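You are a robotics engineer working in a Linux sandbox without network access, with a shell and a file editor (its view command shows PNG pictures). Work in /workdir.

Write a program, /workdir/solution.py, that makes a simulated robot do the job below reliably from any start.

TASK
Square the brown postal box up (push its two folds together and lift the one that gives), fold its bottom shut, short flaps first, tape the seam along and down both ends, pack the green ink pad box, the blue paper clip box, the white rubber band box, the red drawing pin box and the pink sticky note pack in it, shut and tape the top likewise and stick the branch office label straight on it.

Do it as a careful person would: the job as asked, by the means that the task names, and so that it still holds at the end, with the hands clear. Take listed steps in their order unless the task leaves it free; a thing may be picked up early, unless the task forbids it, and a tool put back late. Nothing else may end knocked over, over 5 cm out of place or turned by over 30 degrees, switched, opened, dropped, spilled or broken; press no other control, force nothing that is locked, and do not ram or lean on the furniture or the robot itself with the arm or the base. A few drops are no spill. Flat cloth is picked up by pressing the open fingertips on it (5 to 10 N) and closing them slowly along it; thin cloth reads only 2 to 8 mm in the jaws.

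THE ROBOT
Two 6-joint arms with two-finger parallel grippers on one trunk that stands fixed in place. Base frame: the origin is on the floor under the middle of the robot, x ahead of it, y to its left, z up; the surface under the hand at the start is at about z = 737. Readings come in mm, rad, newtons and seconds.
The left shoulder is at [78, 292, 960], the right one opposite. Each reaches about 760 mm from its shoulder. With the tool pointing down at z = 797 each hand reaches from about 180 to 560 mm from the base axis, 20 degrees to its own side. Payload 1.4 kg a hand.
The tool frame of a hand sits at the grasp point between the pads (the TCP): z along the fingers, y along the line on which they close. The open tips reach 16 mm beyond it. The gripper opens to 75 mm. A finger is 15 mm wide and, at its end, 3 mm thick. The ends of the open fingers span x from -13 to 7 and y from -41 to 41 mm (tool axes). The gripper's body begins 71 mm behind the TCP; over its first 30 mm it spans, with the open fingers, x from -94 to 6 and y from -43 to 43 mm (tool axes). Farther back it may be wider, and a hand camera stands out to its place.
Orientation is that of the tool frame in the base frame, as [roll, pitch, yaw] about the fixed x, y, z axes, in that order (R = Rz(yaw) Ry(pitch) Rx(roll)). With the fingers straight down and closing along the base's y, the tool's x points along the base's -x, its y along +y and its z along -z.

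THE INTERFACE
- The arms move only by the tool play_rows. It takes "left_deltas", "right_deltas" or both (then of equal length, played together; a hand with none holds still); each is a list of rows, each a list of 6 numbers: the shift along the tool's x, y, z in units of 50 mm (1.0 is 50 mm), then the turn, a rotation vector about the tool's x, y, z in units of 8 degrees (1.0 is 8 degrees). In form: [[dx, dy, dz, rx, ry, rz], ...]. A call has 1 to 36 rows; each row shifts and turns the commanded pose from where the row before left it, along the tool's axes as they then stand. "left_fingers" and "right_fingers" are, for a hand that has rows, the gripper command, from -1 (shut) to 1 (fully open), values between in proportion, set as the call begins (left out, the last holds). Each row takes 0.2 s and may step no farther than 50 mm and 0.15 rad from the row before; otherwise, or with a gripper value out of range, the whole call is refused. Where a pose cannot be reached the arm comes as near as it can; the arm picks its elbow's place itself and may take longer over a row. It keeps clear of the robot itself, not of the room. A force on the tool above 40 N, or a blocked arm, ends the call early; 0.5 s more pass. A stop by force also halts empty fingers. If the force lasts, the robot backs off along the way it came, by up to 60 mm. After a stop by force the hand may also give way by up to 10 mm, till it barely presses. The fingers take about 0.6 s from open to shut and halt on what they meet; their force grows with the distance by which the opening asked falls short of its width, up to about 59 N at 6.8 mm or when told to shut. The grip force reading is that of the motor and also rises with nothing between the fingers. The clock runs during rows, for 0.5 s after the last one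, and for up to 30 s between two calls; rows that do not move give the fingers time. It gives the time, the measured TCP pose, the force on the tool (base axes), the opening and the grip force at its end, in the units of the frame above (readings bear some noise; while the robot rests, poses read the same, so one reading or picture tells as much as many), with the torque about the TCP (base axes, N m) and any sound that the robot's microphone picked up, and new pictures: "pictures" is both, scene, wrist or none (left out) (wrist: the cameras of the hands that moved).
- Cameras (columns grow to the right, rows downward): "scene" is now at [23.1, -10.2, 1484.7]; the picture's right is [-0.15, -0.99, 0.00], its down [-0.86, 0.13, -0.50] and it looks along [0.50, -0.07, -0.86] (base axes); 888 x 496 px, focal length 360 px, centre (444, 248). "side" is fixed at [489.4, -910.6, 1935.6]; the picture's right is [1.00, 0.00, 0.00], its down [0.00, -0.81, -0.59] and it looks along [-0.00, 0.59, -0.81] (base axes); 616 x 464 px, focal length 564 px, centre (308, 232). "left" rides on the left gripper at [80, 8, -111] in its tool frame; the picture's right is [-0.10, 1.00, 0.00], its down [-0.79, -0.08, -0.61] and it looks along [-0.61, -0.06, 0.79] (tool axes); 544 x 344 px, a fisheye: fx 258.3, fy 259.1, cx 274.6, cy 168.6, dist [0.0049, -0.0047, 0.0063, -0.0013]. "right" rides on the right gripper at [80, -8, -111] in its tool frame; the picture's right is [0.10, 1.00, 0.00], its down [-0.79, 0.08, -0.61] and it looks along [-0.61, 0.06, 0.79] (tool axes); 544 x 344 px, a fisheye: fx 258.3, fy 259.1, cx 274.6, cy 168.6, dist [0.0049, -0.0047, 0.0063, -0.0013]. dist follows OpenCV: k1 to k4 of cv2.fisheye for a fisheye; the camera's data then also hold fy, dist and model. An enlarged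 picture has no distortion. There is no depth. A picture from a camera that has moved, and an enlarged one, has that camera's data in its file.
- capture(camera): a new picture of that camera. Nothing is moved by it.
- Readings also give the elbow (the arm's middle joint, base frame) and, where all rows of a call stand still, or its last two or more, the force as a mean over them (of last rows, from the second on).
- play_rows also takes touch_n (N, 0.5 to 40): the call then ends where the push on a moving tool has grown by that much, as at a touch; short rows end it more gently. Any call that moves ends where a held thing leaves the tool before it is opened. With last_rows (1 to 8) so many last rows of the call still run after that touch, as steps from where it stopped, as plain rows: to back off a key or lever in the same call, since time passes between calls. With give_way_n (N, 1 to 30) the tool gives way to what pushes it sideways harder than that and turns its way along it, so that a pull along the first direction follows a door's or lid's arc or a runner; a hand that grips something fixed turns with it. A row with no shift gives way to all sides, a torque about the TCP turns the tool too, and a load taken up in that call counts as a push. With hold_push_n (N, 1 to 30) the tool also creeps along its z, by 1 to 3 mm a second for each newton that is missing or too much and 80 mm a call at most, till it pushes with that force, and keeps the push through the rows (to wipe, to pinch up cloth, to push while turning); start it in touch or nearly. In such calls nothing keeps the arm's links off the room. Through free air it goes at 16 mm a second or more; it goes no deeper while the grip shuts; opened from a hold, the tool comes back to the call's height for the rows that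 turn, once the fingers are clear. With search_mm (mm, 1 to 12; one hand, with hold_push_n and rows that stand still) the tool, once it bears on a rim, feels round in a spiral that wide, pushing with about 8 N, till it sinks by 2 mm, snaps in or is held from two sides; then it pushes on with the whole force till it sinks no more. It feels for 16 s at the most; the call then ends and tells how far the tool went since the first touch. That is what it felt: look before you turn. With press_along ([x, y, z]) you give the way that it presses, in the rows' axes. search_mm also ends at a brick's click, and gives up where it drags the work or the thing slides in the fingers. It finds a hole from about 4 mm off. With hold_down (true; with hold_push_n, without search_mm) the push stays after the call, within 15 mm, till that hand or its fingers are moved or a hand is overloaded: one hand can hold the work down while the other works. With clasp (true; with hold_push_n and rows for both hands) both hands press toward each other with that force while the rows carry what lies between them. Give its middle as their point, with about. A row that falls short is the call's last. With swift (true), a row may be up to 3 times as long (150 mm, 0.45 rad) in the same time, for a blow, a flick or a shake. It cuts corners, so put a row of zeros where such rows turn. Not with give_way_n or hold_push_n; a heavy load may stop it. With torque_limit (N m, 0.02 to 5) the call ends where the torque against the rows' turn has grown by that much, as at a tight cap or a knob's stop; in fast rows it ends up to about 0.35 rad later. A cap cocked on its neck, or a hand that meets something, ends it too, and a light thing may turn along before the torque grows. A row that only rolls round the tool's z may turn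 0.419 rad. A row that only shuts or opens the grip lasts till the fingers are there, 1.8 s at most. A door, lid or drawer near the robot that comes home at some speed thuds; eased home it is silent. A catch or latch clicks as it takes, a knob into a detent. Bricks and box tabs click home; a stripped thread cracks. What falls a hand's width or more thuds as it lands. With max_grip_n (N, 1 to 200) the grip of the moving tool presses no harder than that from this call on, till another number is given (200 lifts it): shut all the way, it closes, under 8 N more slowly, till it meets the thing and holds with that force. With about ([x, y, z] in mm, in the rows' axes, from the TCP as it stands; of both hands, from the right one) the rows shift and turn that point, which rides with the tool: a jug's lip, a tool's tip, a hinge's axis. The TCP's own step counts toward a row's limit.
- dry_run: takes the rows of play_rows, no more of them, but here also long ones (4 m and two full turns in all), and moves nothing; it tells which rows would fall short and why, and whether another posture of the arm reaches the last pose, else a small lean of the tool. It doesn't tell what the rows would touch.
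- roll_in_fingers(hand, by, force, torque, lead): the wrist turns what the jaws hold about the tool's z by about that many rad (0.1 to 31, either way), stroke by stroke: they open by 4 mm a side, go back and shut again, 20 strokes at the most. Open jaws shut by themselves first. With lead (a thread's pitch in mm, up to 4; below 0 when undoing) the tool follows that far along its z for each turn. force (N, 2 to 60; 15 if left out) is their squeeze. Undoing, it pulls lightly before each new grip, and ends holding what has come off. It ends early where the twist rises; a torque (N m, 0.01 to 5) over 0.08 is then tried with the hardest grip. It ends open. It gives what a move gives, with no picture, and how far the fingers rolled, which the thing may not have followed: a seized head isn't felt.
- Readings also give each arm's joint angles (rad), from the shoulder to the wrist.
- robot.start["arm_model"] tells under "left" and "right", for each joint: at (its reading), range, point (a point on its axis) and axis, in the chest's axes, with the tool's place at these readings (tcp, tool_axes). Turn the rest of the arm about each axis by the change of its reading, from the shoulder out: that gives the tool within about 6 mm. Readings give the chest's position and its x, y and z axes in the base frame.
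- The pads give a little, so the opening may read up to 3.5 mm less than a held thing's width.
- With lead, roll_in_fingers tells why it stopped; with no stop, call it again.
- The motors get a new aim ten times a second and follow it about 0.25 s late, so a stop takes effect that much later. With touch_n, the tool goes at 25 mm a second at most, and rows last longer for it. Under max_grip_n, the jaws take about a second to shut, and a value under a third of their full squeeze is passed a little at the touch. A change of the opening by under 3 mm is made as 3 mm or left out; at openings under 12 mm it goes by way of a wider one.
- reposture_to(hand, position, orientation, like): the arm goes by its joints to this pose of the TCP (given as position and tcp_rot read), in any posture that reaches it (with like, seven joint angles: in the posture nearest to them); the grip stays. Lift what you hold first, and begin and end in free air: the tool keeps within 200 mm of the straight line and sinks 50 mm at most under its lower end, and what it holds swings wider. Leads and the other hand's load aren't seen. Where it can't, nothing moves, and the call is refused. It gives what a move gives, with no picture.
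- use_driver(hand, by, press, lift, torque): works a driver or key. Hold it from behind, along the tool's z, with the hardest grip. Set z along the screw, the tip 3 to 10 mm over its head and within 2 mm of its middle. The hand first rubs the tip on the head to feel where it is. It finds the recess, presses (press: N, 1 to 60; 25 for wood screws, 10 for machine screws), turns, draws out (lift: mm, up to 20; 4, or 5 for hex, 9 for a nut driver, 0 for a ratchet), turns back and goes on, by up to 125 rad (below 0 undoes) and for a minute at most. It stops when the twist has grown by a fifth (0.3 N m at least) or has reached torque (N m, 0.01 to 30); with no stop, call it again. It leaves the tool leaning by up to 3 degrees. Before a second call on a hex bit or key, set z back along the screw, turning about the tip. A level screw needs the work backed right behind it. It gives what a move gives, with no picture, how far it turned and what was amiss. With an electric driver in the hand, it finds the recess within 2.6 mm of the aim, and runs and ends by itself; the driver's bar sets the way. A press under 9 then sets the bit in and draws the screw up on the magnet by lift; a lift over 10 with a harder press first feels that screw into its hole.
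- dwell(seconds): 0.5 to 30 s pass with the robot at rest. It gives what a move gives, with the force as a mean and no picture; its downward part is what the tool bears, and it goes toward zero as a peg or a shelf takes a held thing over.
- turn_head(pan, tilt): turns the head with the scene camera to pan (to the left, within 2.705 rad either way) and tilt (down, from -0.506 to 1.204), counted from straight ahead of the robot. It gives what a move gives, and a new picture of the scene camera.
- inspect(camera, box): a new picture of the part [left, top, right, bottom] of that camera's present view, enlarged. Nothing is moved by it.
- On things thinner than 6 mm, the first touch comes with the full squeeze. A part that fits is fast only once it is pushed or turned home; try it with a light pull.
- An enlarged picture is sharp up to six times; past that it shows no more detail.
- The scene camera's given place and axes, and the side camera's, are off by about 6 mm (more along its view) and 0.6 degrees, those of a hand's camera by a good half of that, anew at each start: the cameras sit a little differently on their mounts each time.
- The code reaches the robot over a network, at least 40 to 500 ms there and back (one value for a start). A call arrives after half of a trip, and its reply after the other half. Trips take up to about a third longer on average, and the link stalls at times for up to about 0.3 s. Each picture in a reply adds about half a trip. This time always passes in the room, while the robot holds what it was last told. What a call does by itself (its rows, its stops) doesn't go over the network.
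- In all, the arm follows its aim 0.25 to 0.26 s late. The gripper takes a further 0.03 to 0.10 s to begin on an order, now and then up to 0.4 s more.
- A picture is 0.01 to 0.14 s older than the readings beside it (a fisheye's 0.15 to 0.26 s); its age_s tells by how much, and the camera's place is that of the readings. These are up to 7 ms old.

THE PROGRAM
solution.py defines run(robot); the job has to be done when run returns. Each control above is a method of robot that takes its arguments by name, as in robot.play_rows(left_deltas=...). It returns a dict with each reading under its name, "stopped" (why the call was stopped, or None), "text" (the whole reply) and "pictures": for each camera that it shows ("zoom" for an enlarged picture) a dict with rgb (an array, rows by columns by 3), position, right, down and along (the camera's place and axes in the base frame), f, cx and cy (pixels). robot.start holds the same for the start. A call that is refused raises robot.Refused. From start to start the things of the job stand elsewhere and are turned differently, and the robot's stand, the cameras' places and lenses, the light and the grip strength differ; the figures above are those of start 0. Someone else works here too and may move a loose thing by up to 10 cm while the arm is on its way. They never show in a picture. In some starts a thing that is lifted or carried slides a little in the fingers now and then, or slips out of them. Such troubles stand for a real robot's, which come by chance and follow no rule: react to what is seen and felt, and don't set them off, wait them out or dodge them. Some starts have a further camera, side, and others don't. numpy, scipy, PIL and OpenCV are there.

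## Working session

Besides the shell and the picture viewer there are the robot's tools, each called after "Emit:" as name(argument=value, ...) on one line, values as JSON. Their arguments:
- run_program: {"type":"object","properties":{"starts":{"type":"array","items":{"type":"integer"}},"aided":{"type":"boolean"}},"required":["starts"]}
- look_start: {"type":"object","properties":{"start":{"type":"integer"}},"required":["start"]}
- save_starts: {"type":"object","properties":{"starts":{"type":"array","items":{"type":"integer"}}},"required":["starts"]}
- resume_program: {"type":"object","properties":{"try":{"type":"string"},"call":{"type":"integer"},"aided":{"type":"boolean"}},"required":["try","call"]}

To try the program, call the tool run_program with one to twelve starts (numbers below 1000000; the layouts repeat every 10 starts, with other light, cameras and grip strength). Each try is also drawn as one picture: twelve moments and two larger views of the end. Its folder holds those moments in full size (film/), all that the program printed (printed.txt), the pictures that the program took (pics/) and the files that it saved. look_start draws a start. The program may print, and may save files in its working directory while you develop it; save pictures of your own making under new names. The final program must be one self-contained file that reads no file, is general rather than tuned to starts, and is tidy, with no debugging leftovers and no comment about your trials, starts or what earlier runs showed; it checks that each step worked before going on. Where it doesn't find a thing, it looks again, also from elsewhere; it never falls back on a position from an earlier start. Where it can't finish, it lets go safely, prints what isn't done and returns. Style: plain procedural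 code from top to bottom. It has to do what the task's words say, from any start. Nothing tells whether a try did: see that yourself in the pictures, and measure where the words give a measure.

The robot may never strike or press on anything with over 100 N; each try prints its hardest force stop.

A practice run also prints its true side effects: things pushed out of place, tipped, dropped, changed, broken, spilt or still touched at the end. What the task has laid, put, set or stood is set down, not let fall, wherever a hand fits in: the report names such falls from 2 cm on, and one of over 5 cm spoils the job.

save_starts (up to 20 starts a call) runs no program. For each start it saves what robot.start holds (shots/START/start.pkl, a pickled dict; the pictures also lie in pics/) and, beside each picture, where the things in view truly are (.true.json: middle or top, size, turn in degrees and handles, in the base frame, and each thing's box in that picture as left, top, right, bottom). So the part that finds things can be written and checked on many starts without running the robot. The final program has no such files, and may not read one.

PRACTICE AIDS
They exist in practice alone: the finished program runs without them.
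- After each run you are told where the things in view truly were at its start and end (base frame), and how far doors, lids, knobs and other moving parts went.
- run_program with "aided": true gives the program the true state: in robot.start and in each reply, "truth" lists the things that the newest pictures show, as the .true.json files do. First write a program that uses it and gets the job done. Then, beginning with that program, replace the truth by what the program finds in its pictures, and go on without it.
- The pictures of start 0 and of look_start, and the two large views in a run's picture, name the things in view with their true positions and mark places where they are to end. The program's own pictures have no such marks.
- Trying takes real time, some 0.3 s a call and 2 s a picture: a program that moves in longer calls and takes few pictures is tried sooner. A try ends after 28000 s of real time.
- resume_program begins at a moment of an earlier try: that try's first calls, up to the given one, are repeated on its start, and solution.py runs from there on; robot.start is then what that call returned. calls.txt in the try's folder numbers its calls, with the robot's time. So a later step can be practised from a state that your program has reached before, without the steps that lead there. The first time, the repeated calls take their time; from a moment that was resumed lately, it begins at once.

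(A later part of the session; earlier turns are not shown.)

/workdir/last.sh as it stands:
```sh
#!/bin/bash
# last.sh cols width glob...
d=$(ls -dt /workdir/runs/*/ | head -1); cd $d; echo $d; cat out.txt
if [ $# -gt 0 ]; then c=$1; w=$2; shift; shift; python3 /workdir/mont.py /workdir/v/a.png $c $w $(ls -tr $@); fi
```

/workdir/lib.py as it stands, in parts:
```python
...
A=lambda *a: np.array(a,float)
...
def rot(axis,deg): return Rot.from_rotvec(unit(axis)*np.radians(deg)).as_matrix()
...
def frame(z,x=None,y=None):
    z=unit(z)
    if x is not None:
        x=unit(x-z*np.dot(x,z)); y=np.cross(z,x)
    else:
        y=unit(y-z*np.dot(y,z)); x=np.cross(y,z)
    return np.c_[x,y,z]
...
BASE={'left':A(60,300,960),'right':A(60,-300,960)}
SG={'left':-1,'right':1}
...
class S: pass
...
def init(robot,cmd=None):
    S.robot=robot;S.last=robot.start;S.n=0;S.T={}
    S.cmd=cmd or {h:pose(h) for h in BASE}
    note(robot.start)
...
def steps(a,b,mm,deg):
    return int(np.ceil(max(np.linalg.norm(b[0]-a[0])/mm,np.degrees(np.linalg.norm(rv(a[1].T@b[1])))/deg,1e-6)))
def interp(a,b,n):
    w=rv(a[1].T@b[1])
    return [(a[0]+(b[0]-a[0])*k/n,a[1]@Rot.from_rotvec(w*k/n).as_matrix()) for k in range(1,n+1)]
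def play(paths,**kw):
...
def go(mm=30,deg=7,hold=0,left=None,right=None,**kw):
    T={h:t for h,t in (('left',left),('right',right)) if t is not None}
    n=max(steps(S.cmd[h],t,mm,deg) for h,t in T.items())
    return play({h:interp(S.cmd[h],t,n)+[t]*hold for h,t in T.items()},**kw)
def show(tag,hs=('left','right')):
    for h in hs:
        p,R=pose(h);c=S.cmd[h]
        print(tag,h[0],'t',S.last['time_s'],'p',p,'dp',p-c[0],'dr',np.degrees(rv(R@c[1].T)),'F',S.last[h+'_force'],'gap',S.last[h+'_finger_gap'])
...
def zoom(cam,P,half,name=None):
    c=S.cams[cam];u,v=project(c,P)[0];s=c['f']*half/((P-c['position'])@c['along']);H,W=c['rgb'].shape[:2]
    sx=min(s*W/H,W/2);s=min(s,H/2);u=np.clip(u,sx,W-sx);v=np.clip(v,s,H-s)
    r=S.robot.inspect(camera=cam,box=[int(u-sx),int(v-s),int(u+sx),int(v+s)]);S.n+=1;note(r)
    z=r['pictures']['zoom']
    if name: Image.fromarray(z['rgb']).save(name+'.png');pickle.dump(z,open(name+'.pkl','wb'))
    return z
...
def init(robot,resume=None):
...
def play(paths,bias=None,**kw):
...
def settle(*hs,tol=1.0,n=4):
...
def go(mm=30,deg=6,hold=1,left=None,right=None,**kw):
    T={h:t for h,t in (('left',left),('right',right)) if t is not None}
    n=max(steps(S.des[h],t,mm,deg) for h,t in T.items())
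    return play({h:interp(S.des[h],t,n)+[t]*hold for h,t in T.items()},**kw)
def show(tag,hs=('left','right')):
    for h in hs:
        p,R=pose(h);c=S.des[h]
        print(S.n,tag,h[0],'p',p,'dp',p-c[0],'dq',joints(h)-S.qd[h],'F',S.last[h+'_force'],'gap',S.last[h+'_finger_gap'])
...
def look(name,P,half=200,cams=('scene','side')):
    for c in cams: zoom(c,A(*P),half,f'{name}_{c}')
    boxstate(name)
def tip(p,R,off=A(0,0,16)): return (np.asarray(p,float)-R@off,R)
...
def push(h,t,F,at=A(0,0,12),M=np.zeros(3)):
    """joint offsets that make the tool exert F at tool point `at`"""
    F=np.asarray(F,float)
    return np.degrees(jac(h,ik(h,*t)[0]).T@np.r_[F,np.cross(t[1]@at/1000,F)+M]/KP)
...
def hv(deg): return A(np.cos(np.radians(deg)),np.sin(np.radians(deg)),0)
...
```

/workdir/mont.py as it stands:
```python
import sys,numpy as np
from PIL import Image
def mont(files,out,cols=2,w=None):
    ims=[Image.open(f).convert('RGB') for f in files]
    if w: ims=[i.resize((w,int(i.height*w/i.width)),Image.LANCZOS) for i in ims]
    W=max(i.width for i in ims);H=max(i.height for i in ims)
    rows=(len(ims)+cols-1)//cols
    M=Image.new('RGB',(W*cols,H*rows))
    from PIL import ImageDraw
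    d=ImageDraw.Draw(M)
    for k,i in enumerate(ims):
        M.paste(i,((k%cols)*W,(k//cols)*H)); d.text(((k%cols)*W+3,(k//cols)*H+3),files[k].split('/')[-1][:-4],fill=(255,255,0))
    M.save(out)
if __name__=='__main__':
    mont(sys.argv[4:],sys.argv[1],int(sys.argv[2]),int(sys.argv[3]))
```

```bash
cd /workdir; cat >> lib.py <<'E'

PARTS={'brown postal box':('centre',(0,0,-76.7)),'back wall':('centre',(0,0,76.7)),'right wall':('centre',(111.7,0,0)),'left wall':('centre',(-111.7,0,0))}
for _e,_s in (('bottom',-1),('top',1)):
    PARTS.update({f'front {_e} flap':('pivot',(0,45.5*_s,-76.7)),f'back {_e} flap':('pivot',(0,45.5*_s,76.7)),f'right {_e} flap':('pivot',(111.7,41.5*_s,0)),f'left {_e} flap':('pivot',(-111.7,41.5*_s,0))})
def boxpose(age=2):
    """true centre and axes [u,w,n] of the squared carton"""
    k=[n for n in PARTS if n in S.T and S.T[n]['n']>=S.n-age]
    if len(k)<3: return None
    a=np.array([PARTS[n][1] for n in k],float);b=np.array([S.T[n][PARTS[n][0]] for n in k])
    R=Rot.align_vectors(b-b.mean(0),a-a.mean(0))[0].as_matrix()
    return b.mean(0)-R@a.mean(0),R
def boxstate(tag):
    o=''
    for n in sorted(S.T,key=lambda n:n.split()[::-1]):
        t=S.T[n]
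        if 'now' in t and t['n']>=S.n-2 and n not in('back wall','left wall'): o+=' '+''.join(w[0] for w in n.split()[:2])+'=%d'%t['now']
    b=boxpose();print(S.n,tag,*((b[0],'yaw %.0f'%np.degrees(np.arctan2(b[1][1,0],b[1][0,0])),'w',b[1][:,1]*57.3) if b else ()),o)
cs=lambda a:np.cos(np.radians(a));sn=lambda a:np.sin(np.radians(a))
def chain(h,keys,mm=25,deg=6):
    P=[];a=S.des[h]
    for b in keys: P+=interp(a,b,steps(a,b,mm,deg));a=b
    return P
E
cat > exp.py <<'E'
from lib import *
def run(robot):
    init(robot,('010_start6',65))
    tz=742;u=hv(-87);w=np.cross(Z,u);C=A(454.5,48.5,820.5);B=np.c_[u,w,Z]
    p,R=S.des['right'];go(right=(p+120*u+40*Z,R));p,R=S.des['left'];go(left=(p+200*Z,R))
    go(left=(A(330,260,1020),frame(-Z+.4*X,x=-X)))
    gp=A(10,-100,76.7);gR=frame(A(-sn(35),cs(35),0),x=A(cs(35),sn(35),0))
    T=lambda C,B:(C+B@gp,B@gR)
    p,R=T(C,B);pre=p-55*R[:,2]
    go(right=(pre+40*u+110*Z,R),right_fingers=.3);go(right=(pre,R));settle('right');go(10,right=(p,R));settle('right');show('at',['right'])
    look('at',p,100)
    play({'right':[(p,R)]*5},right_fingers=-1,max_grip_n=25);show('grip',['right'])
    C1=A(450,-30,tz+121.5)
    def K(s,lift):
        Bk=rot(Z,-93*s)@rot(u,-90*s)@B;c=C+(C1-C)*s;c[2]=tz+121.5*sn(90*s)+78.5*cs(90*s)+lift
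        return T(c,Bk)
    play({'right':chain('right',[K(s,20) for s in np.linspace(0,1,11)],15,5)});look('air',C1+40*Z)
    go(8,right=K(1,0));settle('right');show('down',['right']);look('down',C1+40*Z)
E
python3 mock.py
```

```text
MARGIN 67 left -0.5 [-9.1 38.  60.4 88.5 41.7 -9.1]
MARGIN 70 right -22.5 [  68.    44.7  155.8 -110.5  120.   -90. ]
MARGIN 71 right -20.5 [  67.    44.4  154.1 -108.5  119.   -90. ]
MARGIN 74 right -11.2 [ 62.7  44.4 144.8 -99.2 114.7 -90. ]
MARGIN 75 right -9.0 [ 62.7  41.5 145.4 -97.  114.7 -90. ]
mock calls 80
```

```bash
cd /workdir; python3 - <<'E'
s=open('exp.py').read()
s=s.replace("gp=A(10,-100,76.7);gR=frame(A(-sn(35),cs(35),0),x=A(cs(35),sn(35),0))","gp=A(-10,-104,80);gR=rot(X,-20)@frame(A(-sn(25),cs(25),0),x=A(cs(25),sn(25),0))")
s=s.replace("pre=p-55*R[:,2]","pre=p-45*w")
open('exp.py','w').write(s)
E
python3 mock.py
```

```text
MARGIN 67 left -0.5 [-9.1 38.  60.4 88.5 41.7 -9.1]
MARGIN 75 right -6.6 [ 42.8  54.1  13.8  87.6 106.8  -1.7]
mock calls 80
```

```bash
cd /workdir; python3 - <<'E'
s=open('exp.py').read()
s=s.replace("T=lambda C,B:(C+B@gp,B@gR)","H=A(0,-45.5,76.7);T=lambda C,B,b=0:(C+B@gp,B@rot(X,b)@gR)")
s=s.replace("return T(c,Bk)","return T(c,Bk,20*s)").replace("C1=A(450,-30","C1=A(430,-40").replace("A(330,260,1020)","A(330,260,1000)")
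open('exp.py','w').write(s)
E
python3 mock.py
```

```text
MARGIN 67 left -0.5 [-9.1 38.  60.4 88.5 41.7 -9.1]
MARGIN 75 right -0.4 [ 42.1  47.4  27.1  84.2 114.7   4.8]
mock calls 80
```

Emit:
resume_program(try="010_start6", call=65, aided=true)

```text
start 6: the program ran to its end; ended at 146 s after 23 calls; force stops 0; side effects: post carton back bottom is still touched; picture: runs/016_start6/film.png
truly, at the start (base frame, mm): brown postal box middle [453.0, 29.0, 744.0], turned -87.0 degrees; green ink pad box middle [482.0, 236.0, 761.0], turned 87.0 degrees; brown postal box inside top [413.0, 27.0, 820.0], turned -87.0 degrees; blue paper clip box middle [592.0, 231.0, 763.0], turned 87.0 degrees; white rubber band box middle [418.0, 329.0, 765.0], turned 87.0 degrees; red drawing pin box middle [600.0, 320.0, 764.0], turned 87.0 degrees; pink sticky note pack middle [512.0, 324.0, 766.0], turned 87.0 degrees; branch office label middle [492.0, -503.0, 817.0], turned -90.0 degrees; brown postal box back bottom flap middle [377.0, -125.0, 753.0], turned to 0.0 degrees (shut 90.0, open 0.0); brown postal box right bottom flap middle [383.0, -160.0, 746.0], turned to -0.0 degrees (shut 90.0, open 0.0); goods board middle [506.0, 280.0, 746.0], turned 87.0 degrees; brown postal box front bottom flap middle [369.0, 25.0, 744.0], turned to 0.0 degrees (shut 90.0, open 0.0); brown postal box left bottom flap middle [371.0, 60.0, 750.0], turned to 0.0 degrees (shut 90.0, open 0.0); brown postal box back wall middle [461.0, -120.0, 753.0], turned to 178.0 degrees (shut 90.0, open 0.0); brown postal box right wall middle [463.0, -156.0, 746.0], turned to 2.0 degrees (shut 90.0, open 0.0); brown postal box left wall middle [451.0, 64.0, 750.0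], turned to 2.0 degrees (shut 90.0, open 0.0)
truly, at the end (base frame, mm): brown postal box middle [446.0, 26.0, 867.0], turned -179.0 degrees; green ink pad box middle [481.0, 243.0, 761.0], turned 87.0 degrees; brown postal box inside top [448.0, -50.0, 906.0], turned -179.0 degrees; blue paper clip box middle [592.0, 232.0, 763.0], turned 87.0 degrees; white rubber band box middle [418.0, 329.0, 765.0], turned 87.0 degrees; red drawing pin box middle [600.0, 320.0, 764.0], turned 87.0 degrees; pink sticky note pack middle [512.0, 324.0, 766.0], turned 87.0 degrees; branch office label middle [492.0, -503.0, 817.0], turned -90.0 degrees; brown postal box back bottom flap middle [430.0, -125.0, 951.0], turned to 2.0 degrees (shut 90.0, open 0.0); brown postal box back wall middle [427.0, -126.0, 867.0], turned to 98.1 degrees (shut 90.0, open 0.0); brown postal box right bottom flap middle [328.0, -51.0, 951.0], turned to -0.0 degrees (shut 90.0, open 0.0); brown postal box left bottom flap middle [551.0, -49.0, 943.0], turned to 0.0 degrees (shut 90.0, open 0.0); brown postal box front bottom flap middle [449.0, 26.0, 951.0], turned to 0.1 degrees (shut 90.0, open 0.0); brown postal box right wall middle [325.0, -51.0, 871.0], turned to 81.9 degrees (shut 90.0, open 0.0); brown postal box left wall middle [548.0, -48.0, 863.0], turned to 81.9 degrees (shut 90.0, open 0.0); brown postal box back top flap middle [424.0, -126.0, 783.0], turned to -0.2 degrees (shut 90.0, open 0.0)
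truly, parts that move: brown postal box back bottom flap turns from 90 (shut) to 0 (open) degrees: 0 at the start, -13.8 to 2.1 on the way, 2 at the end; brown postal box right bottom flap turns from 90 (shut) to 0 (open) degrees: -0 at the start, -0 to -0 on the way, -0 at the end; brown postal box front bottom flap turns from 90 (shut) to 0 (open) degrees: 0 at the start, 0 to 0.1 on the way, 0.1 at the end; brown postal box left bottom flap turns from 90 (shut) to 0 (open) degrees: 0 at the start, 0 to 0 on the way, 0 at the end; brown postal box back wall turns from 90 (shut) to 0 (open) degrees: 178 at the start, 89.7 to 178 on the way, 98.1 at the end; brown postal box right wall turns from 90 (shut) to 0 (open) degrees: 2 at the start, 2 to 90.3 on the way, 81.9 at the end; brown postal box left wall turns from 90 (shut) to 0 (open) degrees: 2 at the start, 2 to 90.3 on the way, 81.9 at the end; brown postal box left top flap turns from 90 (shut) to 0 (open) degrees: 1.4 at the start, 1.4 to 1.4 on the way, 1.4 at the end
```

```bash
cd /workdir; ./last.sh 3 420 '*_s*.png'
```

```text
/workdir/runs/016_start6/
MARGIN 67 left -0.5 [-9.1 38.  60.4 88.5 41.7 -9.1]
78 at r p [350.4  52.9 900.1] dp [ 0.3 -0.1 -0.4] dq [-0.1  0.1  0.  -0.1 -0.1  0. ] F [-0.4, 0.3, -1.5] gap 49.1
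80 at [454.7  48.2 820.4] yaw -87 w [57.2  3.1  0. ]  bb=0 fb=0 lb=0 rb=0 bt=0 lt=1 rw=90
81 grip r p [355.4  56.8 921.6] dp [ 5.3  3.8 21.1] dq [-0.1 -0.8 -0.7 -3.4  1.5 -0.9] F [0.8, -0.5, -0.2] gap 3.1
MARGIN 82 right -0.4 [ 42.1  47.4  27.1  84.2 114.7   4.8]
84 air [431.4 -55.8 875.6] yaw 178 w [ -3.5  -4.2 -57. ]  bb=-1 fb=0 lb=0 rb=0 bt=0 rw=81
86 down r p [ 439.5 -120.1  967.7] dp [-0.5 -0.1  0.2] dq [ 0.   0.1 -0.4  0.4  0.  -0. ] F [2.1, 0.5, 0.1] gap 2.9
88 down [435.7 -49.7 867.2] yaw 178 w [ -2.4   0.4 -57.2]  bb=2 fb=0 lb=0 rb=0 bt=0 rw=81
calls 88
```

View /workdir/v/a.png

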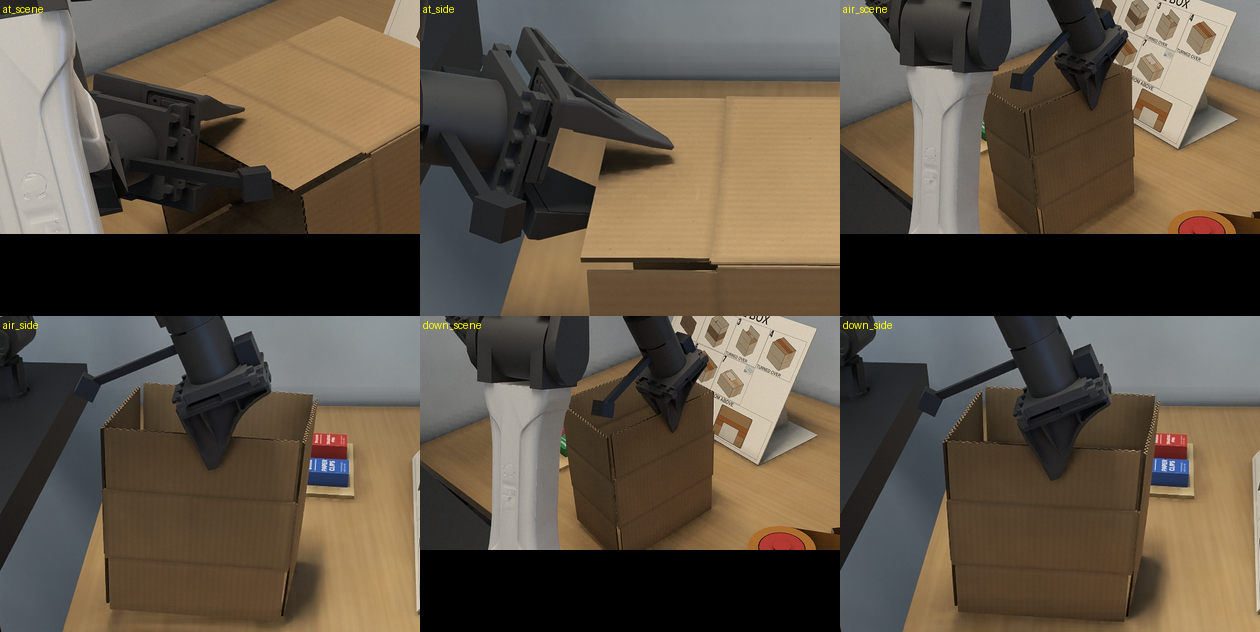

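```bash
cd /workdir; python3 -c "
from lib import *
st=pickle.load(open('runs/016_start6/state.pkl','rb'))
for k in (81,82,85,86):
    r=st[k][7];print(k,[l for l in r['text'].split('\n') if not l.startswith(('left','chest'))],st[k][0]['right'][0],st[k][3]['right'])
"; tail -12 runs/016_start6/calls.txt | cut -c1-200
```

```text
81 ['time_s: 135.6', 'right_position: [355.4, 56.8, 921.6]', 'right_tcp_rot: [-1.817, 0.178, -1.116]', 'right_force: [0.8, -0.5, -0.2]', 'right_mean force: [-0.2, -0.42, 0.11]', 'right_moment: [-0.01, -0.36, 0.04]', 'right_finger_gap: 3.1', 'right_grip_force: 23.8', 'right_joint angles: [1.169, 0.436, 0.0, 2.34, -0.901, 2.218, -1.199]', 'right_elbow: [111.1, -179.1, 1198.9]', "right joints allow a turn about the tool's z of: [3.316, -0.873]"] [355.4  55.8 914.8] [-1.  -0.8 -1.1 -2.   1.2  1.2]
82 ['time_s: 142.6', 'right_position: [437.3, -124.5, 981.7]', 'right_tcp_rot: [-3.116, 0.409, -3.122]', 'right_force: [3.0, 2.7, 0.5]', 'right_moment: [-0.11, 0.0, 0.03]', 'right_finger_gap: 2.9', 'right_grip_force: 22.8', 'right_joint angles: [0.471, 0.375, 0.0, 1.374, 1.033, 1.77, 0.422]', 'right_elbow: [163.9, -247.1, 1205.9]', "right joints allow a turn about the tool's z of: [1.571, -2.618]"] [ 438.5 -120.5  990.6] [-1. -1.  1. -1. -1.  1.]
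85 ['time_s: 144.5', 'right_position: [439.9, -121.9, 967.6]', 'right_tcp_rot: [-3.138, 0.431, 3.14]', 'right_force: [1.9, 1.6, 2.5]', 'right_moment: [-0.06, -0.05, 0.0]', 'right_finger_gap: 2.9', 'right_grip_force: 23.0', 'right_joint angles: [0.471, 0.361, 0.0, 1.454, 0.939, 1.766, 0.436]', 'right_elbow: [161.2, -247.9, 1207.1]', "right joints allow a turn about the tool's z of: [1.571, -2.618]"] [ 438.6 -120.5  970.6] [-1. -1.  1. -1. -1.  1.]
86 ['time_s: 145.5', 'right_position: [439.5, -120.1, 967.7]', 'right_tcp_rot: [-3.138, 0.431, -3.14]', 'right_force: [2.1, 0.5, 0.1]', 'right_moment: [-0.05, -0.05, 0.03]', 'right_finger_gap: 2.9', 'right_grip_force: 23.3', 'right_joint angles: [0.476, 0.361, 0.0, 1.454, 0.937, 1.766, 0.436]', 'right_elbow: [161.2, -247.9, 1207.1]', "right joints allow a turn about the tool's z of: [1.571, -2.618]"] [ 437.8 -116.7  970.5] [ 0.7 -1.1  1.3 -2.  -1.   1. ]
77 130.3 s play_rows
78 131.2 s play_rows
79 131.3 s inspect
80 131.6 s inspect
81 135.6 s play_rows
82 142.6 s play_rows
83 142.7 s inspect
84 143.0 s inspect
85 144.5 s play_rows
86 145.5 s play_rows
87 145.5 s inspect
88 145.8 s inspect
```

```bash
cd /workdir; cat > exp.py <<'E'
from lib import *
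def run(robot):
    init(robot,('016_start6',88))
    RL=frame(-Z+.45*X-.2*Y,x=-X)
    p,R=S.des['right'];go(4,right=(p-4*Z,rot(Y,-3)@R))
    for name,H,d in (('near',A(326,-35,907),X),('far',A(549,-35,903),-X)):
        at=lambda a:tip(H+58*(Z*cs(a)+d*sn(a))+7*(Z*sn(a)-d*cs(a)),RL)
        t=at(-20);go(left=(t[0]+50*Z,RL),left_fingers=-1);go(left=t);a0=-20
        for a1 in ((45,90,130) if name=='near' else (100,150)):
            play({'left':chain('left',[at(a) for a in np.linspace(a0,a1,8)],10)+[at(a1)]*2});show(f'{name}{a1}',['left']);look(f'{name}{a1}',A(440,-50,900),150,['side'])
            play({'left':chain('left',[at(a) for a in np.linspace(a1,0,8)],15)+[at(0)]*2});a0=0;zoom('side',A(440,-50,900),150);boxstate('rel')
        go(left=(at(0)[0]+50*Z,RL))
E
python3 mock.py
```

```text
MARGIN 105 left -40.0 [31.8 60.4 13.8 79.8 93.5 33.4]
MARGIN 106 left -34.1 [31.8 62.5 13.8 77.7 93.5 33.4]
MARGIN 107 left -28.5 [31.8 64.8 13.8 75.5 93.5 33.4]
MARGIN 109 left -22.5 [32.9 63.5 13.8 76.8 93.9 34.3]
MARGIN 111 left -22.5 [32.9 63.5 13.8 76.8 93.9 34.3]
MARGIN 113 left -22.5 [32.9 63.5 13.8 76.8 93.9 34.3]
MARGIN 115 left -34.5 [32.9 59.1 13.8 81.2 93.9 34.3]
mock calls 115
```

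```bash
cd /workdir; python3 - <<'E'
s=open('exp.py').read()
s=s.replace("        at=lambda a:","        if name=='far': RL=frame(-Z+.75*X-.6*Y,x=-X)\n        at=lambda a:").replace("(t[0]+50*Z,RL)","(t[0]+40*Z,RL)").replace("at(0)[0]+50*Z","at(0)[0]+36*Z").replace("t=at(-20)","t=at(-14)").replace("a0=-20","a0=-14")
open('exp.py','w').write(s)
E
python3 mock.py
```

```text
mock calls 115
```

Emit:
resume_program(try="016_start6", call=88, aided=true)

```text
start 6: the program ran to its end; ended at 194 s after 27 calls; force stops 0; side effects: post carton back bottom is still touched; picture: runs/017_start6/film.png
truly, at the start (base frame, mm): brown postal box middle [453.0, 29.0, 744.0], turned -87.0 degrees; green ink pad box middle [482.0, 236.0, 761.0], turned 87.0 degrees; brown postal box inside top [413.0, 27.0, 820.0], turned -87.0 degrees; blue paper clip box middle [592.0, 231.0, 763.0], turned 87.0 degrees; white rubber band box middle [418.0, 329.0, 765.0], turned 87.0 degrees; red drawing pin box middle [600.0, 320.0, 764.0], turned 87.0 degrees; pink sticky note pack middle [512.0, 324.0, 766.0], turned 87.0 degrees; branch office label middle [492.0, -503.0, 817.0], turned -90.0 degrees; brown postal box back bottom flap middle [377.0, -125.0, 753.0], turned to 0.0 degrees (shut 90.0, open 0.0); brown postal box right bottom flap middle [383.0, -160.0, 746.0], turned to -0.0 degrees (shut 90.0, open 0.0); goods board middle [506.0, 280.0, 746.0], turned 87.0 degrees; brown postal box front bottom flap middle [369.0, 25.0, 744.0], turned to 0.0 degrees (shut 90.0, open 0.0); brown postal box left bottom flap middle [371.0, 60.0, 750.0], turned to 0.0 degrees (shut 90.0, open 0.0); brown postal box back wall middle [461.0, -120.0, 753.0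], turned to 178.0 degrees (shut 90.0, open 0.0); brown postal box right wall middle [463.0, -156.0, 746.0], turned to 2.0 degrees (shut 90.0, open 0.0); brown postal box left wall middle [451.0, 64.0, 750.0], turned to 2.0 degrees (shut 90.0, open 0.0)
truly, at the end (base frame, mm): brown postal box middle [528.0, -6.0, 863.0], turned 180.0 degrees; green ink pad box middle [481.0, 243.0, 761.0], turned 87.0 degrees; brown postal box inside top [527.0, -82.0, 903.0], turned 180.0 degrees; blue paper clip box middle [592.0, 232.0, 763.0], turned 87.0 degrees; white rubber band box middle [418.0, 329.0, 765.0], turned 87.0 degrees; red drawing pin box middle [600.0, 320.0, 764.0], turned 87.0 degrees; pink sticky note pack middle [512.0, 324.0, 766.0], turned 87.0 degrees; branch office label middle [492.0, -503.0, 817.0], turned -90.0 degrees; brown postal box back bottom flap middle [435.0, -126.0, 948.0], turned to 1.4 degrees (shut 90.0, open 0.0); brown postal box front bottom flap middle [528.0, -4.0, 947.0], turned to -1.3 degrees (shut 90.0, open 0.0); brown postal box left bottom flap middle [593.0, -68.0, 944.0], turned to -1.4 degrees (shut 90.0, open 0.0); brown postal box right bottom flap middle [370.0, -64.0, 944.0], turned to 0.7 degrees (shut 90.0, open 0.0); brown postal box back wall middle [435.0, -127.0, 864.0], turned to 128.1 degrees (shut 90.0, open 0.0); brown postal box right wall middle [370.0, -65.0, 864.0], turned to 51.9 degrees (shut 90.0, open 0.0); brown postal box left wall middle [593.0, -68.0, 864.0], turned to 51.9 degrees (shut 90.0, open 0.0); brown postal box back top flap middle [435.0, -128.0, 780.0], turned to -0.3 degrees (shut 90.0, open 0.0)
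truly, parts that move: brown postal box back bottom flap turns from 90 (shut) to 0 (open) degrees: 0 at the start, -13.8 to 2.1 on the way, 1.4 at the end; brown postal box right bottom flap turns from 90 (shut) to 0 (open) degrees: -0 at the start, -0 to 4.9 on the way, 0.7 at the end; brown postal box front bottom flap turns from 90 (shut) to 0 (open) degrees: 0 at the start, -1.3 to 10.8 on the way, -1.3 at the end; brown postal box left bottom flap turns from 90 (shut) to 0 (open) degrees: 0 at the start, -5.8 to 0 on the way, -1.4 at the end; brown postal box back wall turns from 90 (shut) to 0 (open) degrees: 178 at the start, 89.7 to 178 on the way, 128.1 at the end; brown postal box right wall turns from 90 (shut) to 0 (open) degrees: 2 at the start, 2 to 90.3 on the way, 51.9 at the end; brown postal box left wall turns from 90 (shut) to 0 (open) degrees: 2 at the start, 2 to 90.3 on the way, 51.9 at the end; brown postal box left top flap turns from 90 (shut) to 0 (open) degrees: 1.4 at the start, 1.4 to 1.4 on the way, 1.4 at the end
```

```bash
cd /workdir; ./last.sh 3 400 '*_s*.png'
```

```text
/workdir/runs/017_start6/
92 near45 l p [346.6 -37.9 978.5] dp [-9.  -5.8 11.2] dq [ 0.8 -0.9 -1.   1.5 -1.7  0.3] F [-4.7, 3.4, 3.3] gap 0.0
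93 near45 [458.3 -51.7 863.4] yaw 172 w [ -1.2   0.7 -57.3]  bb=0 fb=0 lb=0 rb=4 bt=0 rw=64
95 rel [458.3 -51.7 863.4] yaw 172 w [ -1.2   0.7 -57.3]  bb=0 fb=0 lb=0 rb=1 bt=0 rw=65
96 near90 l p [370.2 -32.4 935.3] dp [-7.3 -0.3  6.9] dq [ 0.3 -0.9 -0.2  1.6 -1.1  0. ] F [-2.6, 1.2, 3.1] gap 0.0
97 near90 [476.8 -66.6 862.9] yaw 168 w [ -1.8   0.2 -57.3]  bb=0 fb=0 lb=0 rb=2 bt=0 rt=0 rw=46
99 rel [479.1 -68.8 862.9] yaw 167 w [ -1.5  -0.4 -57.3]  bb=0 fb=0 lb=0 rb=1 bt=0 rt=0 rw=46
100 near130 l p [372.6 -34.8 902.4] dp [ 4.1 -2.7 13. ] dq [-0.  -1.3 -0.4 -0.2  0.4  0. ] F [-1.2, 0.8, 4.2] gap 0.0
101 near130 [485.2 -76.  862.9] yaw 165 w [ -1.9   0.3 -57.3]  bb=0 fb=0 lb=0 rb=1 bt=0 rt=0 rw=38
103 rel [486.  -76.6 862.9] yaw 165 w [ -1.7  -0.1 -57.3]  bb=1 fb=0 lb=0 rb=1 bt=0 rt=0 rw=39
107 far100 l p [513.2 -48.9 985.3] dp [ 31.2 -20.8  73.9] dq [-0.2 -3.6 -2.  -9.2 -0.2  1.3] F [0.0, 1.4, 11.6] gap 0.0
108 far100 [481.8 -68.8 863.6] yaw 164 w [ -2.    2.6 -57.2]  bb=1 fb=5 lb=-1 rb=0 bt=0 rw=46
110 rel [479.7 -66.9 863.5] yaw 165 w [ -1.9   2.2 -57.2]  bb=1 fb=0 lb=-1 rb=0 bt=0 rw=48
111 far150 l p [531.6 -69.4 982.2] dp [ 26.3 -41.3 114.4] dq [ 0.9 -5.9 -3.7 -9.3 -3.7  2.2] F [-7.6, 2.5, 15.4] gap 0.0
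112 far150 [484.6 -72.  863.6] yaw 163 w [ -2.1   3.  -57.2]  bb=1 fb=10 lb=-5 rb=0 bt=0 rw=42
114 rel [478.  -64.5 863.9] yaw 166 w [ -1.7   1.6 -57.3]  bb=1 fb=-1 lb=-1 rb=0 bt=0 rw=51
calls 115
```

View /workdir/v/a.png

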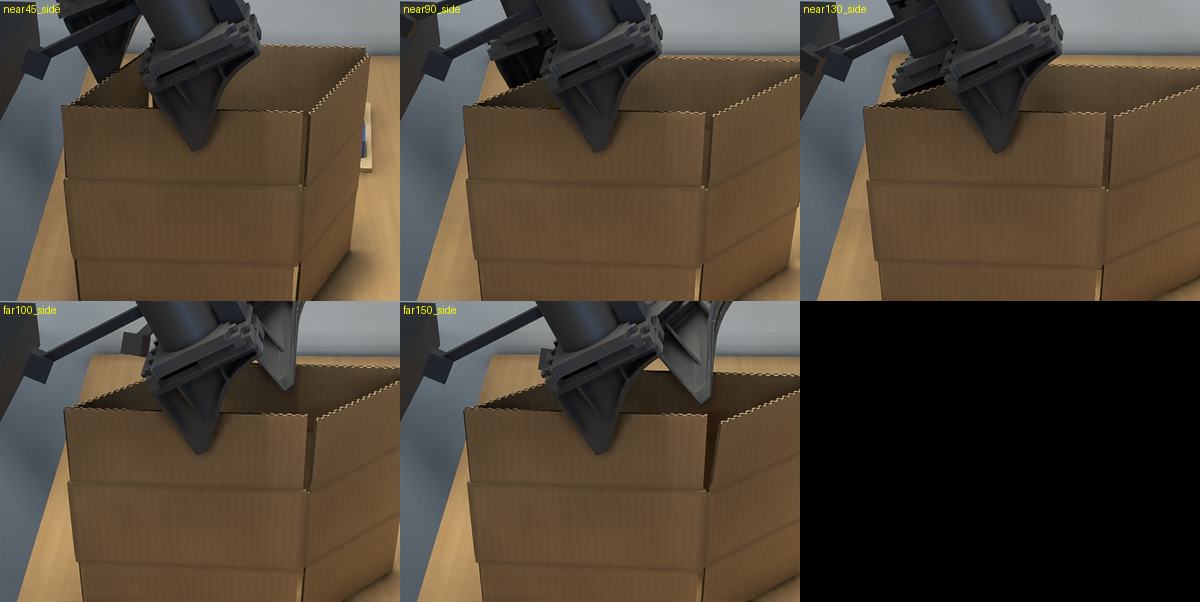

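```bash
cd /workdir
cat > exp.py <<'E'
from lib import *
def run(robot):
    init(robot,('016_start6',81))
    tz=742;u=hv(-87);w=np.cross(Z,u);C=A(454.5,48.5,820.5);B=np.c_[u,w,Z]
    gp=A(-10,-104,80);gR=rot(X,-20)@frame(A(-sn(25),cs(25),0),x=A(cs(25),sn(25),0))
    T=lambda C,B,b=0:(C+B@gp,B@rot(X,b)@gR)
    C1=A(400,-20,tz+121.5)
    def K(s,lift):
        Bk=rot(Z,-3*s)@rot(u,-90*s)@B;c=C+(C1-C)*s;c[2]=tz+121.5*sn(90*s)+78.5*cs(90*s)+lift
        return T(c,Bk,20*s)
    play({'right':chain('right',[K(s,12) for s in np.linspace(0,1,11)],15,5)})
    go(8,right=K(1,-4));p,R=S.des['right'];play({'right':[(p,R)]*3},right_fingers=-.3);go(right=(p-50*R[:,2],R))
    look('stood',C1,170,['side']);C1,B=boxpose()
    def at(h,a):
        s=SG[h];d=s*Y;H=A(*S.T[h+' bottom flap']['pivot']) if h not in S.v else S.v[h];S.v[h]=H
        return tip(H+60*(Z*cs(a)+d*sn(a))+5*(Z*sn(a)-d*cs(a)),frame(-Z+.65*d+.35*X,x=-X))
    go(**{h:(at(h,-20)[0]+50*Z,at(h,-20)[1]) for h in BASE},left_fingers=-1,right_fingers=-1);go(**{h:at(h,-20) for h in BASE});a0=-20
    for a1 in (20,45,90,115,140):
        play({h:[at(h,a) for a in np.linspace(a0,a1,12)]+[at(h,a1)]*2 for h in BASE});show(f'{a1}');look(f'f{a1}',C1+40*Z,150,['side'])
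        play({h:[at(h,a) for a in np.linspace(a1,-5,8)]+[at(h,-5)]*2 for h in BASE});a0=-5;zoom('side',C1,150);boxstate('rel')
    look('end',C1+40*Z,150,['side'])
E
python3 mock.py
```

```text
MARGIN 82 right -6.7 [ 31.7  60.3  13.8  92.2  68.9 -55.7]
MARGIN 83 right -4.7 [ 31.7  61.   13.8  91.5  68.9 -55.7]
MARGIN 84 right -2.8 [ 31.7  61.8  13.8  90.7  68.9 -55.7]
MARGIN 85 right -10.2 [ 29.6  57.   13.8  96.3  68.4 -57.9]
mock calls 86Traceback (most recent call last):
  File "/workdir/mock.py", line 22, in <module>
    try: exp.run(Rb())
         ~~~~~~~^^^^^^
  File "/workdir/exp.py", line 13, in run
    look('stood',C1,170,['side']);C1,B=boxpose()
                                  ^^^^
TypeError: cannot unpack non-iterable NoneType object
```

```bash
cd /workdir; python3 - <<'E'
s=open('exp.py').read()
s=s.replace("C1=A(400,-20","C1=A(375,-40").replace("go(right=(p-50*R[:,2],R))","go(right=(p+45*Z-20*Y,rot(Y,-15)@R))").replace(";C1,B=boxpose()","")
s=s.replace("H=A(*S.T[h+' bottom flap']['pivot']) if h not in S.v else S.v[h];S.v[h]=H","H=C1-111.7*d+41.5*Z")
open('exp.py','w').write(s)
E
python3 mock.py
```

```text
mock calls 109
```

Emit:
resume_program(try="016_start6", call=81, aided=true)

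```text
start 6: the program ran to its end; ended at 182 s after 28 calls; force stops 0; side effects: none; picture: runs/018_start6/film.png
truly, at the start (base frame, mm): brown postal box middle [453.0, 29.0, 744.0], turned -87.0 degrees; green ink pad box middle [482.0, 236.0, 761.0], turned 87.0 degrees; brown postal box inside top [413.0, 27.0, 820.0], turned -87.0 degrees; blue paper clip box middle [592.0, 231.0, 763.0], turned 87.0 degrees; white rubber band box middle [418.0, 329.0, 765.0], turned 87.0 degrees; red drawing pin box middle [600.0, 320.0, 764.0], turned 87.0 degrees; pink sticky note pack middle [512.0, 324.0, 766.0], turned 87.0 degrees; branch office label middle [492.0, -503.0, 817.0], turned -90.0 degrees; brown postal box back bottom flap middle [377.0, -125.0, 753.0], turned to 0.0 degrees (shut 90.0, open 0.0); brown postal box right bottom flap middle [383.0, -160.0, 746.0], turned to -0.0 degrees (shut 90.0, open 0.0); goods board middle [506.0, 280.0, 746.0], turned 87.0 degrees; brown postal box front bottom flap middle [369.0, 25.0, 744.0], turned to 0.0 degrees (shut 90.0, open 0.0); brown postal box left bottom flap middle [371.0, 60.0, 750.0], turned to 0.0 degrees (shut 90.0, open 0.0); brown postal box back wall middle [461.0, -120.0, 753.0], turned to 178.0 degrees (shut 90.0, open 0.0); brown postal box right wall middle [463.0, -156.0, 746.0], turned to 2.0 degrees (shut 90.0, open 0.0); brown postal box left wall middle [451.0, 64.0, 750.0], turned to 2.0 degrees (shut 90.0, open 0.0)
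truly, at the end (base frame, mm): brown postal box middle [311.0, -37.0, 863.0], turned -91.0 degrees; green ink pad box middle [481.0, 243.0, 761.0], turned 87.0 degrees; brown postal box inside top [388.0, -39.0, 903.0], turned -91.0 degrees; blue paper clip box middle [592.0, 232.0, 763.0], turned 87.0 degrees; white rubber band box middle [418.0, 329.0, 765.0], turned 87.0 degrees; red drawing pin box middle [600.0, 320.0, 764.0], turned 87.0 degrees; pink sticky note pack middle [512.0, 324.0, 766.0], turned 87.0 degrees; branch office label middle [492.0, -503.0, 817.0], turned -90.0 degrees; brown postal box right bottom flap middle [388.0, -118.0, 919.0], turned to 68.2 degrees (shut 90.0, open 0.0); brown postal box left bottom flap middle [388.0, 35.0, 920.0], turned to 67.1 degrees (shut 90.0, open 0.0); brown postal box right wall middle [386.0, -154.0, 863.0], turned to 87.5 degrees (shut 90.0, open 0.0); brown postal box left wall middle [390.0, 70.0, 863.0], turned to 87.5 degrees (shut 90.0, open 0.0); brown postal box front bottom flap middle [310.0, -37.0, 947.0], turned to -1.5 degrees (shut 90.0, open 0.0); brown postal box back bottom flap middle [465.0, -46.0, 947.0], turned to -1.5 degrees (shut 90.0, open 0.0); brown postal box right top flap middle [385.0, -153.0, 783.0], turned to 0.2 degrees (shut 90.0, open 0.0); brown postal box back wall middle [465.0, -46.0, 863.0], turned to 92.5 degrees (shut 90.0, open 0.0)
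truly, parts that move: brown postal box back bottom flap turns from 90 (shut) to 0 (open) degrees: 0 at the start, -13.8 to 0.5 on the way, -1.5 at the end; brown postal box right bottom flap turns from 90 (shut) to 0 (open) degrees: -0 at the start, -0 to 126.9 on the way, 68.2 at the end; brown postal box front bottom flap turns from 90 (shut) to 0 (open) degrees: 0 at the start, -1.5 to 0.1 on the way, -1.5 at the end; brown postal box left bottom flap turns from 90 (shut) to 0 (open) degrees: 0 at the start, 0 to 126.5 on the way, 67.1 at the end; brown postal box back wall turns from 90 (shut) to 0 (open) degrees: 178 at the start, 89.7 to 178 on the way, 92.5 at the end; brown postal box right wall turns from 90 (shut) to 0 (open) degrees: 2 at the start, 2 to 90.3 on the way, 87.5 at the end; brown postal box left wall turns from 90 (shut) to 0 (open) degrees: 2 at the start, 2 to 90.3 on the way, 87.5 at the end; brown postal box left top flap turns from 90 (shut) to 0 (open) degrees: 1.4 at the start, 1.3 to 1.4 on the way, 1.3 at the end
```

```bash
cd /workdir; ./last.sh 4 340 '*_s*.png'
```

```text
/workdir/runs/018_start6/
86 stood [378.  -42.  863.3] yaw -91 w [  0.   -0.2 -57.3]  bb=-1 fb=0 lb=0 rb=0 bt=0 rw=85
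89 20 l p [369.1  72.4 971.8] dp [-1.4  8.2 -4.2] dq [-0.5 -0.   0.1  1.6  1.3 -0.5] F [-2.3, 3.6, 0.2] gap 0.0
89 20 r p [ 367.6 -153.   968.5] dp [-2.9 -8.8 -7.5] dq [-0.9  0.5  0.3  1.4  1.  -1.1] F [-0.8, -3.6, 0.6] gap 0.0
90 f20 [375.9 -41.3 863.3] yaw -92 w [  0.3  -0.  -57.3]  bb=0 fb=0 lb=7 rb=8 rt=0 rw=84
92 rel [376.9 -40.3 863.3] yaw -91 w [  0.3  -0.  -57.3]  bb=0 fb=0 lb=1 rb=1 rt=0 rw=83
93 45 l p [372.3  59.  961. ] dp [ 1.8 17.8 -2.8] dq [-1.4 -0.6 -0.1  2.8  2.6 -1.2] F [-1.4, 5.8, 3.4] gap 0.0
93 45 r p [ 371.2 -134.9  963.7] dp [  0.7 -13.7  -0.1] dq [-1.2 -0.4 -0.6  2.4  1.9 -1.1] F [-0.6, -5.6, 3.7] gap 0.0
94 f45 [378.2 -39.6 863.3] yaw -91 w [ -0.1  -0.  -57.3]  bb=0 fb=0 lb=26 rb=28 lt=1 rt=0 rw=83
96 rel [378.8 -40.  863.3] yaw -91 w [  0.    0.  -57.3]  bb=0 fb=0 lb=10 rb=11 lt=1 rt=0 rw=83
97 90 l p [373.8  24.4 928.3] dp [3.3 4.3 5.4] dq [-0.5 -0.8 -0.3  0.7  0.8 -0. ] F [-0.9, 2.3, 4.3] gap 0.0
97 90 r p [ 371.4 -102.1  927.2] dp [ 0.9 -2.   4.3] dq [-0.2 -0.4 -0.7  1.2  0.4  0.1] F [-0.6, -1.7, 3.8] gap 0.0
98 f90 [383.  -39.8 863.3] yaw -91 w [  0.1  -0.  -57.3]  bb=-1 fb=-1 lb=85 rb=88 rt=0 rw=87
100 rel [383.2 -39.8 863.3] yaw -91 w [  0.1  -0.  -57.3]  bb=-1 fb=-1 lb=43 rb=45 rt=0 rw=87
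101 115 l p [373.9  20.1 907.1] dp [ 3.4 -3.5 10.1] dq [-0.4 -0.5 -0.9  0.  -1.5  0.1] F [-0.3, -0.4, 3.3] gap 0.0
101 115 r p [ 373.1 -100.1  903.6] dp [2.6 3.5 6.6] dq [-0.3 -0.  -1.   0.3 -1.5  0.1] F [-0.9, 0.8, 4.1] gap 0.0
102 f115 [384.2 -39.  863.3] yaw -91 w [  0.1  -0.  -57.3]  bb=-1 fb=-1 lb=105 rb=111 rt=0 rw=87
104 rel [384.5 -39.  863.3] yaw -91 w [  0.1  -0.  -57.3]  bb=-1 fb=-1 lb=55 rb=58 rt=0 rw=87
105 140 l p [370.7  29.5 886.8] dp [ 0.2 -8.2 11.7] dq [ 0.1 -0.9 -0.3 -0.8 -2.1  0.5] F [-0.4, -1.6, 4.1] gap 0.0
105 140 r p [ 370.2 -107.5  886.7] dp [-0.3 10.2 11.6] dq [ 0.5 -0.7 -0.7 -0.1 -2.7  0.8] F [-1.0, 0.8, 4.2] gap 0.0
106 f140 [384.3 -39.7 863.3] yaw -90 w [ -0.   -0.  -57.3]  bb=-1 fb=-1 lb=126 rb=126 lt=1 rt=0 rw=87
108 rel [387.1 -41.6 863.3] yaw -91 w [ -0.5   0.1 -57.3]  bb=-1 fb=-1 lb=67 rb=68 lt=1 rt=0 rw=87
109 end [388.  -41.8 863.3] yaw -92 w [  0.1  -0.1 -57.3]  bb=-1 fb=-1 lb=67 rb=68 rt=0 rw=87
calls 109
```

View /workdir/v/a.png

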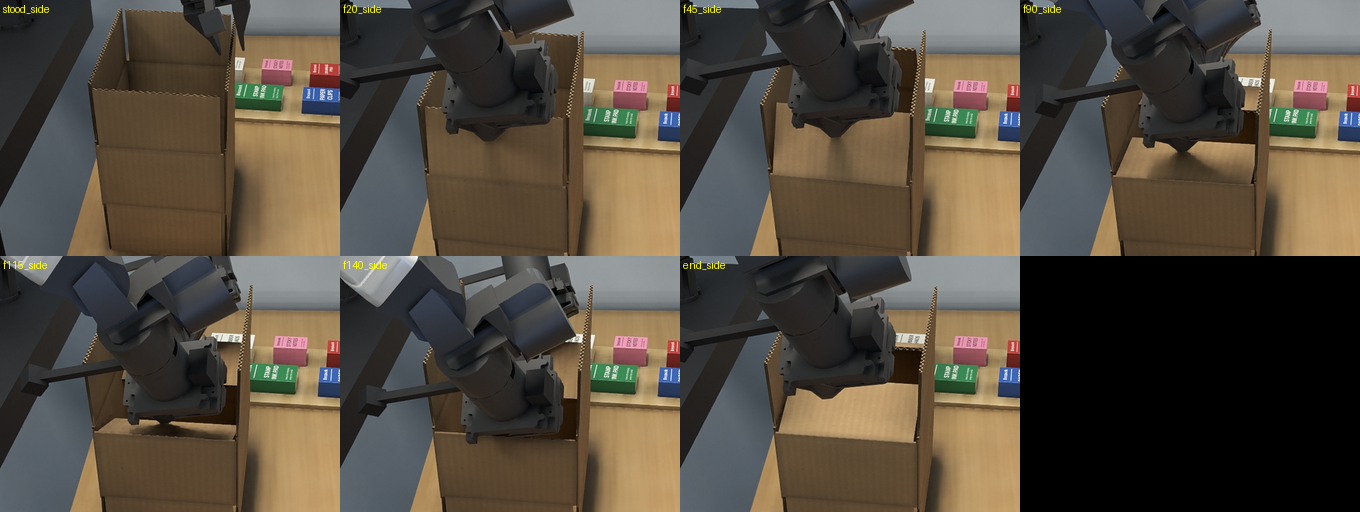

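```bash
cd /workdir
cat > exp.py <<'E'
from lib import *
def run(robot):
    init(robot,('018_start6',109))
    tz=742;C=A(388,-42,863.3);C1=A(430,-40,863.3)
    p,R=S.des['right'];pl,Rl=S.des['left'];go(right=(p+50*Z,R),left=(pl+50*Z,Rl))
    G=(A(310.5,-38,968),frame(-Z+.2*Y,x=-Y))
    go(right=(A(330,-280,1000),R),left=(G[0]+50*Z,G[1]),left_fingers=-.2);go(12,left=G);play({'left':[G]*2},left_fingers=-1)
    K=lambda s,z:(C+(C1-C)*s+rot(Z,-89*s)@(G[0]-C)+z*Z,rot(Z,-89*s)@G[1])
    play({'left':chain('left',[K(s,6) for s in np.linspace(0,1,6)]+[K(1,-3)],15,5)+[K(1,-3)]*2})
    p,R=S.des['left'];play({'left':[(p,R)]*2+[(p+25*Z,R),(p+50*Z,rot(Y,-6)@R)]},left_fingers=-.3)
    look('yawed',C1,170,['side'])
    def at(h,a):
        d=SG[h]*Y;H=C1-76.7*d+45.5*Z
        return tip(H+56*(Z*cs(a)+d*sn(a))+5*(Z*sn(a)-d*cs(a)),frame(-Z+.85*d+.35*X,x=-X))
    go(**{h:(at(h,-20)[0]+50*Z,at(h,-20)[1]) for h in BASE},left_fingers=-1,right_fingers=-1);go(**{h:at(h,-20) for h in BASE});a0=-20
    for a1 in (60,100):
        play({h:[at(h,a) for a in np.linspace(a0,a1,10)]+[at(h,a1)]*2 for h in BASE});show(f'{a1}');look(f'f{a1}',C1+40*Z,150,['side']);a0=a1
    play({h:[at(h,a) for a in np.linspace(a1,10,8)] for h in BASE});look('rel',C1+40*Z,150,['scene'])
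    RH=frame(-Z+.3*X,x=-X);H=C1+48*Z-30*X
    p,R=S.des['left'];go(left=(p+40*Z,R),right=(A(330,-280,1000),S.des['right'][1]))
    go(left=tip(H+75*Z,RH),left_fingers=1);go(8,left=tip(H+20*Z,RH));look('half',C1+40*Z,150,['scene'])
    go(4,left=tip(H,RH),left_fingers=.1,bias={'left':push('left',tip(H,RH),-14*Z)},hold=3);show('held',['left']);look('held',C1+40*Z,150)
E
python3 mock.py
```

```text
MARGIN 111 left -25.1 [ 52.6  41.4  37.9 109.8  96.8 143.1]
MARGIN 112 left -25.1 [ 52.6  39.5  43.6 106.   96.8 143.1]
MARGIN 113 left -25.1 [ 52.6  35.9  59.   94.1  96.8 143.1]
MARGIN 114 left -25.1 [ 52.6  36.2  57.1  95.7  96.8 143.1]
MARGIN 115 left -4.2 [34.4 50.7 27.8 92.2 96.5 34.9]
MARGIN 126 left -9.6 [ 45.9  56.9  13.8  97.6 101.9  44.6]
MARGIN 127 left -8.8 [ 45.9  57.6  13.8  96.8 101.9  44.6]
mock calls 131
```

```bash
cd /workdir; python3 - <<'E'
s=open('exp.py').read()
a=s.index("    G=(A");b=s.index("    look('yawed'")
s=s[:a]+'''    G=(A(465,-60,968),frame(-Z+.6*Y,x=-Y))
    go(left=(A(330,280,1000),Rl),right=(G[0]+45*Z-15*Y,rot(Y,-15)@G[1]),right_fingers=-.2);go(12,right=G);play({'right':[G]*2},right_fingers=-1)
    K=lambda s,z:(C+(C1-C)*s+rot(Z,-89*s)@(G[0]-C)+z*Z,rot(Z,-89*s)@G[1])
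    play({'right':chain('right',[K(s,6) for s in np.linspace(0,1,6)]+[K(1,-3)],15,5)+[K(1,-3)]*2})
    p,R=S.des['right'];play({'right':[(p,R)]*2+[(p+25*Z,R),(p+50*Z,R)]},right_fingers=-.3)
'''+s[b:]
s=s.replace("RH=frame(-Z+.3*X,x=-X)","RH=frame(-Z+.65*hv(-35),x=-hv(-35))").replace("left_fingers=.1","left_fingers=.3")
open('exp.py','w').write(s)
E
python3 mock.py
```

```text
mock calls 131
```

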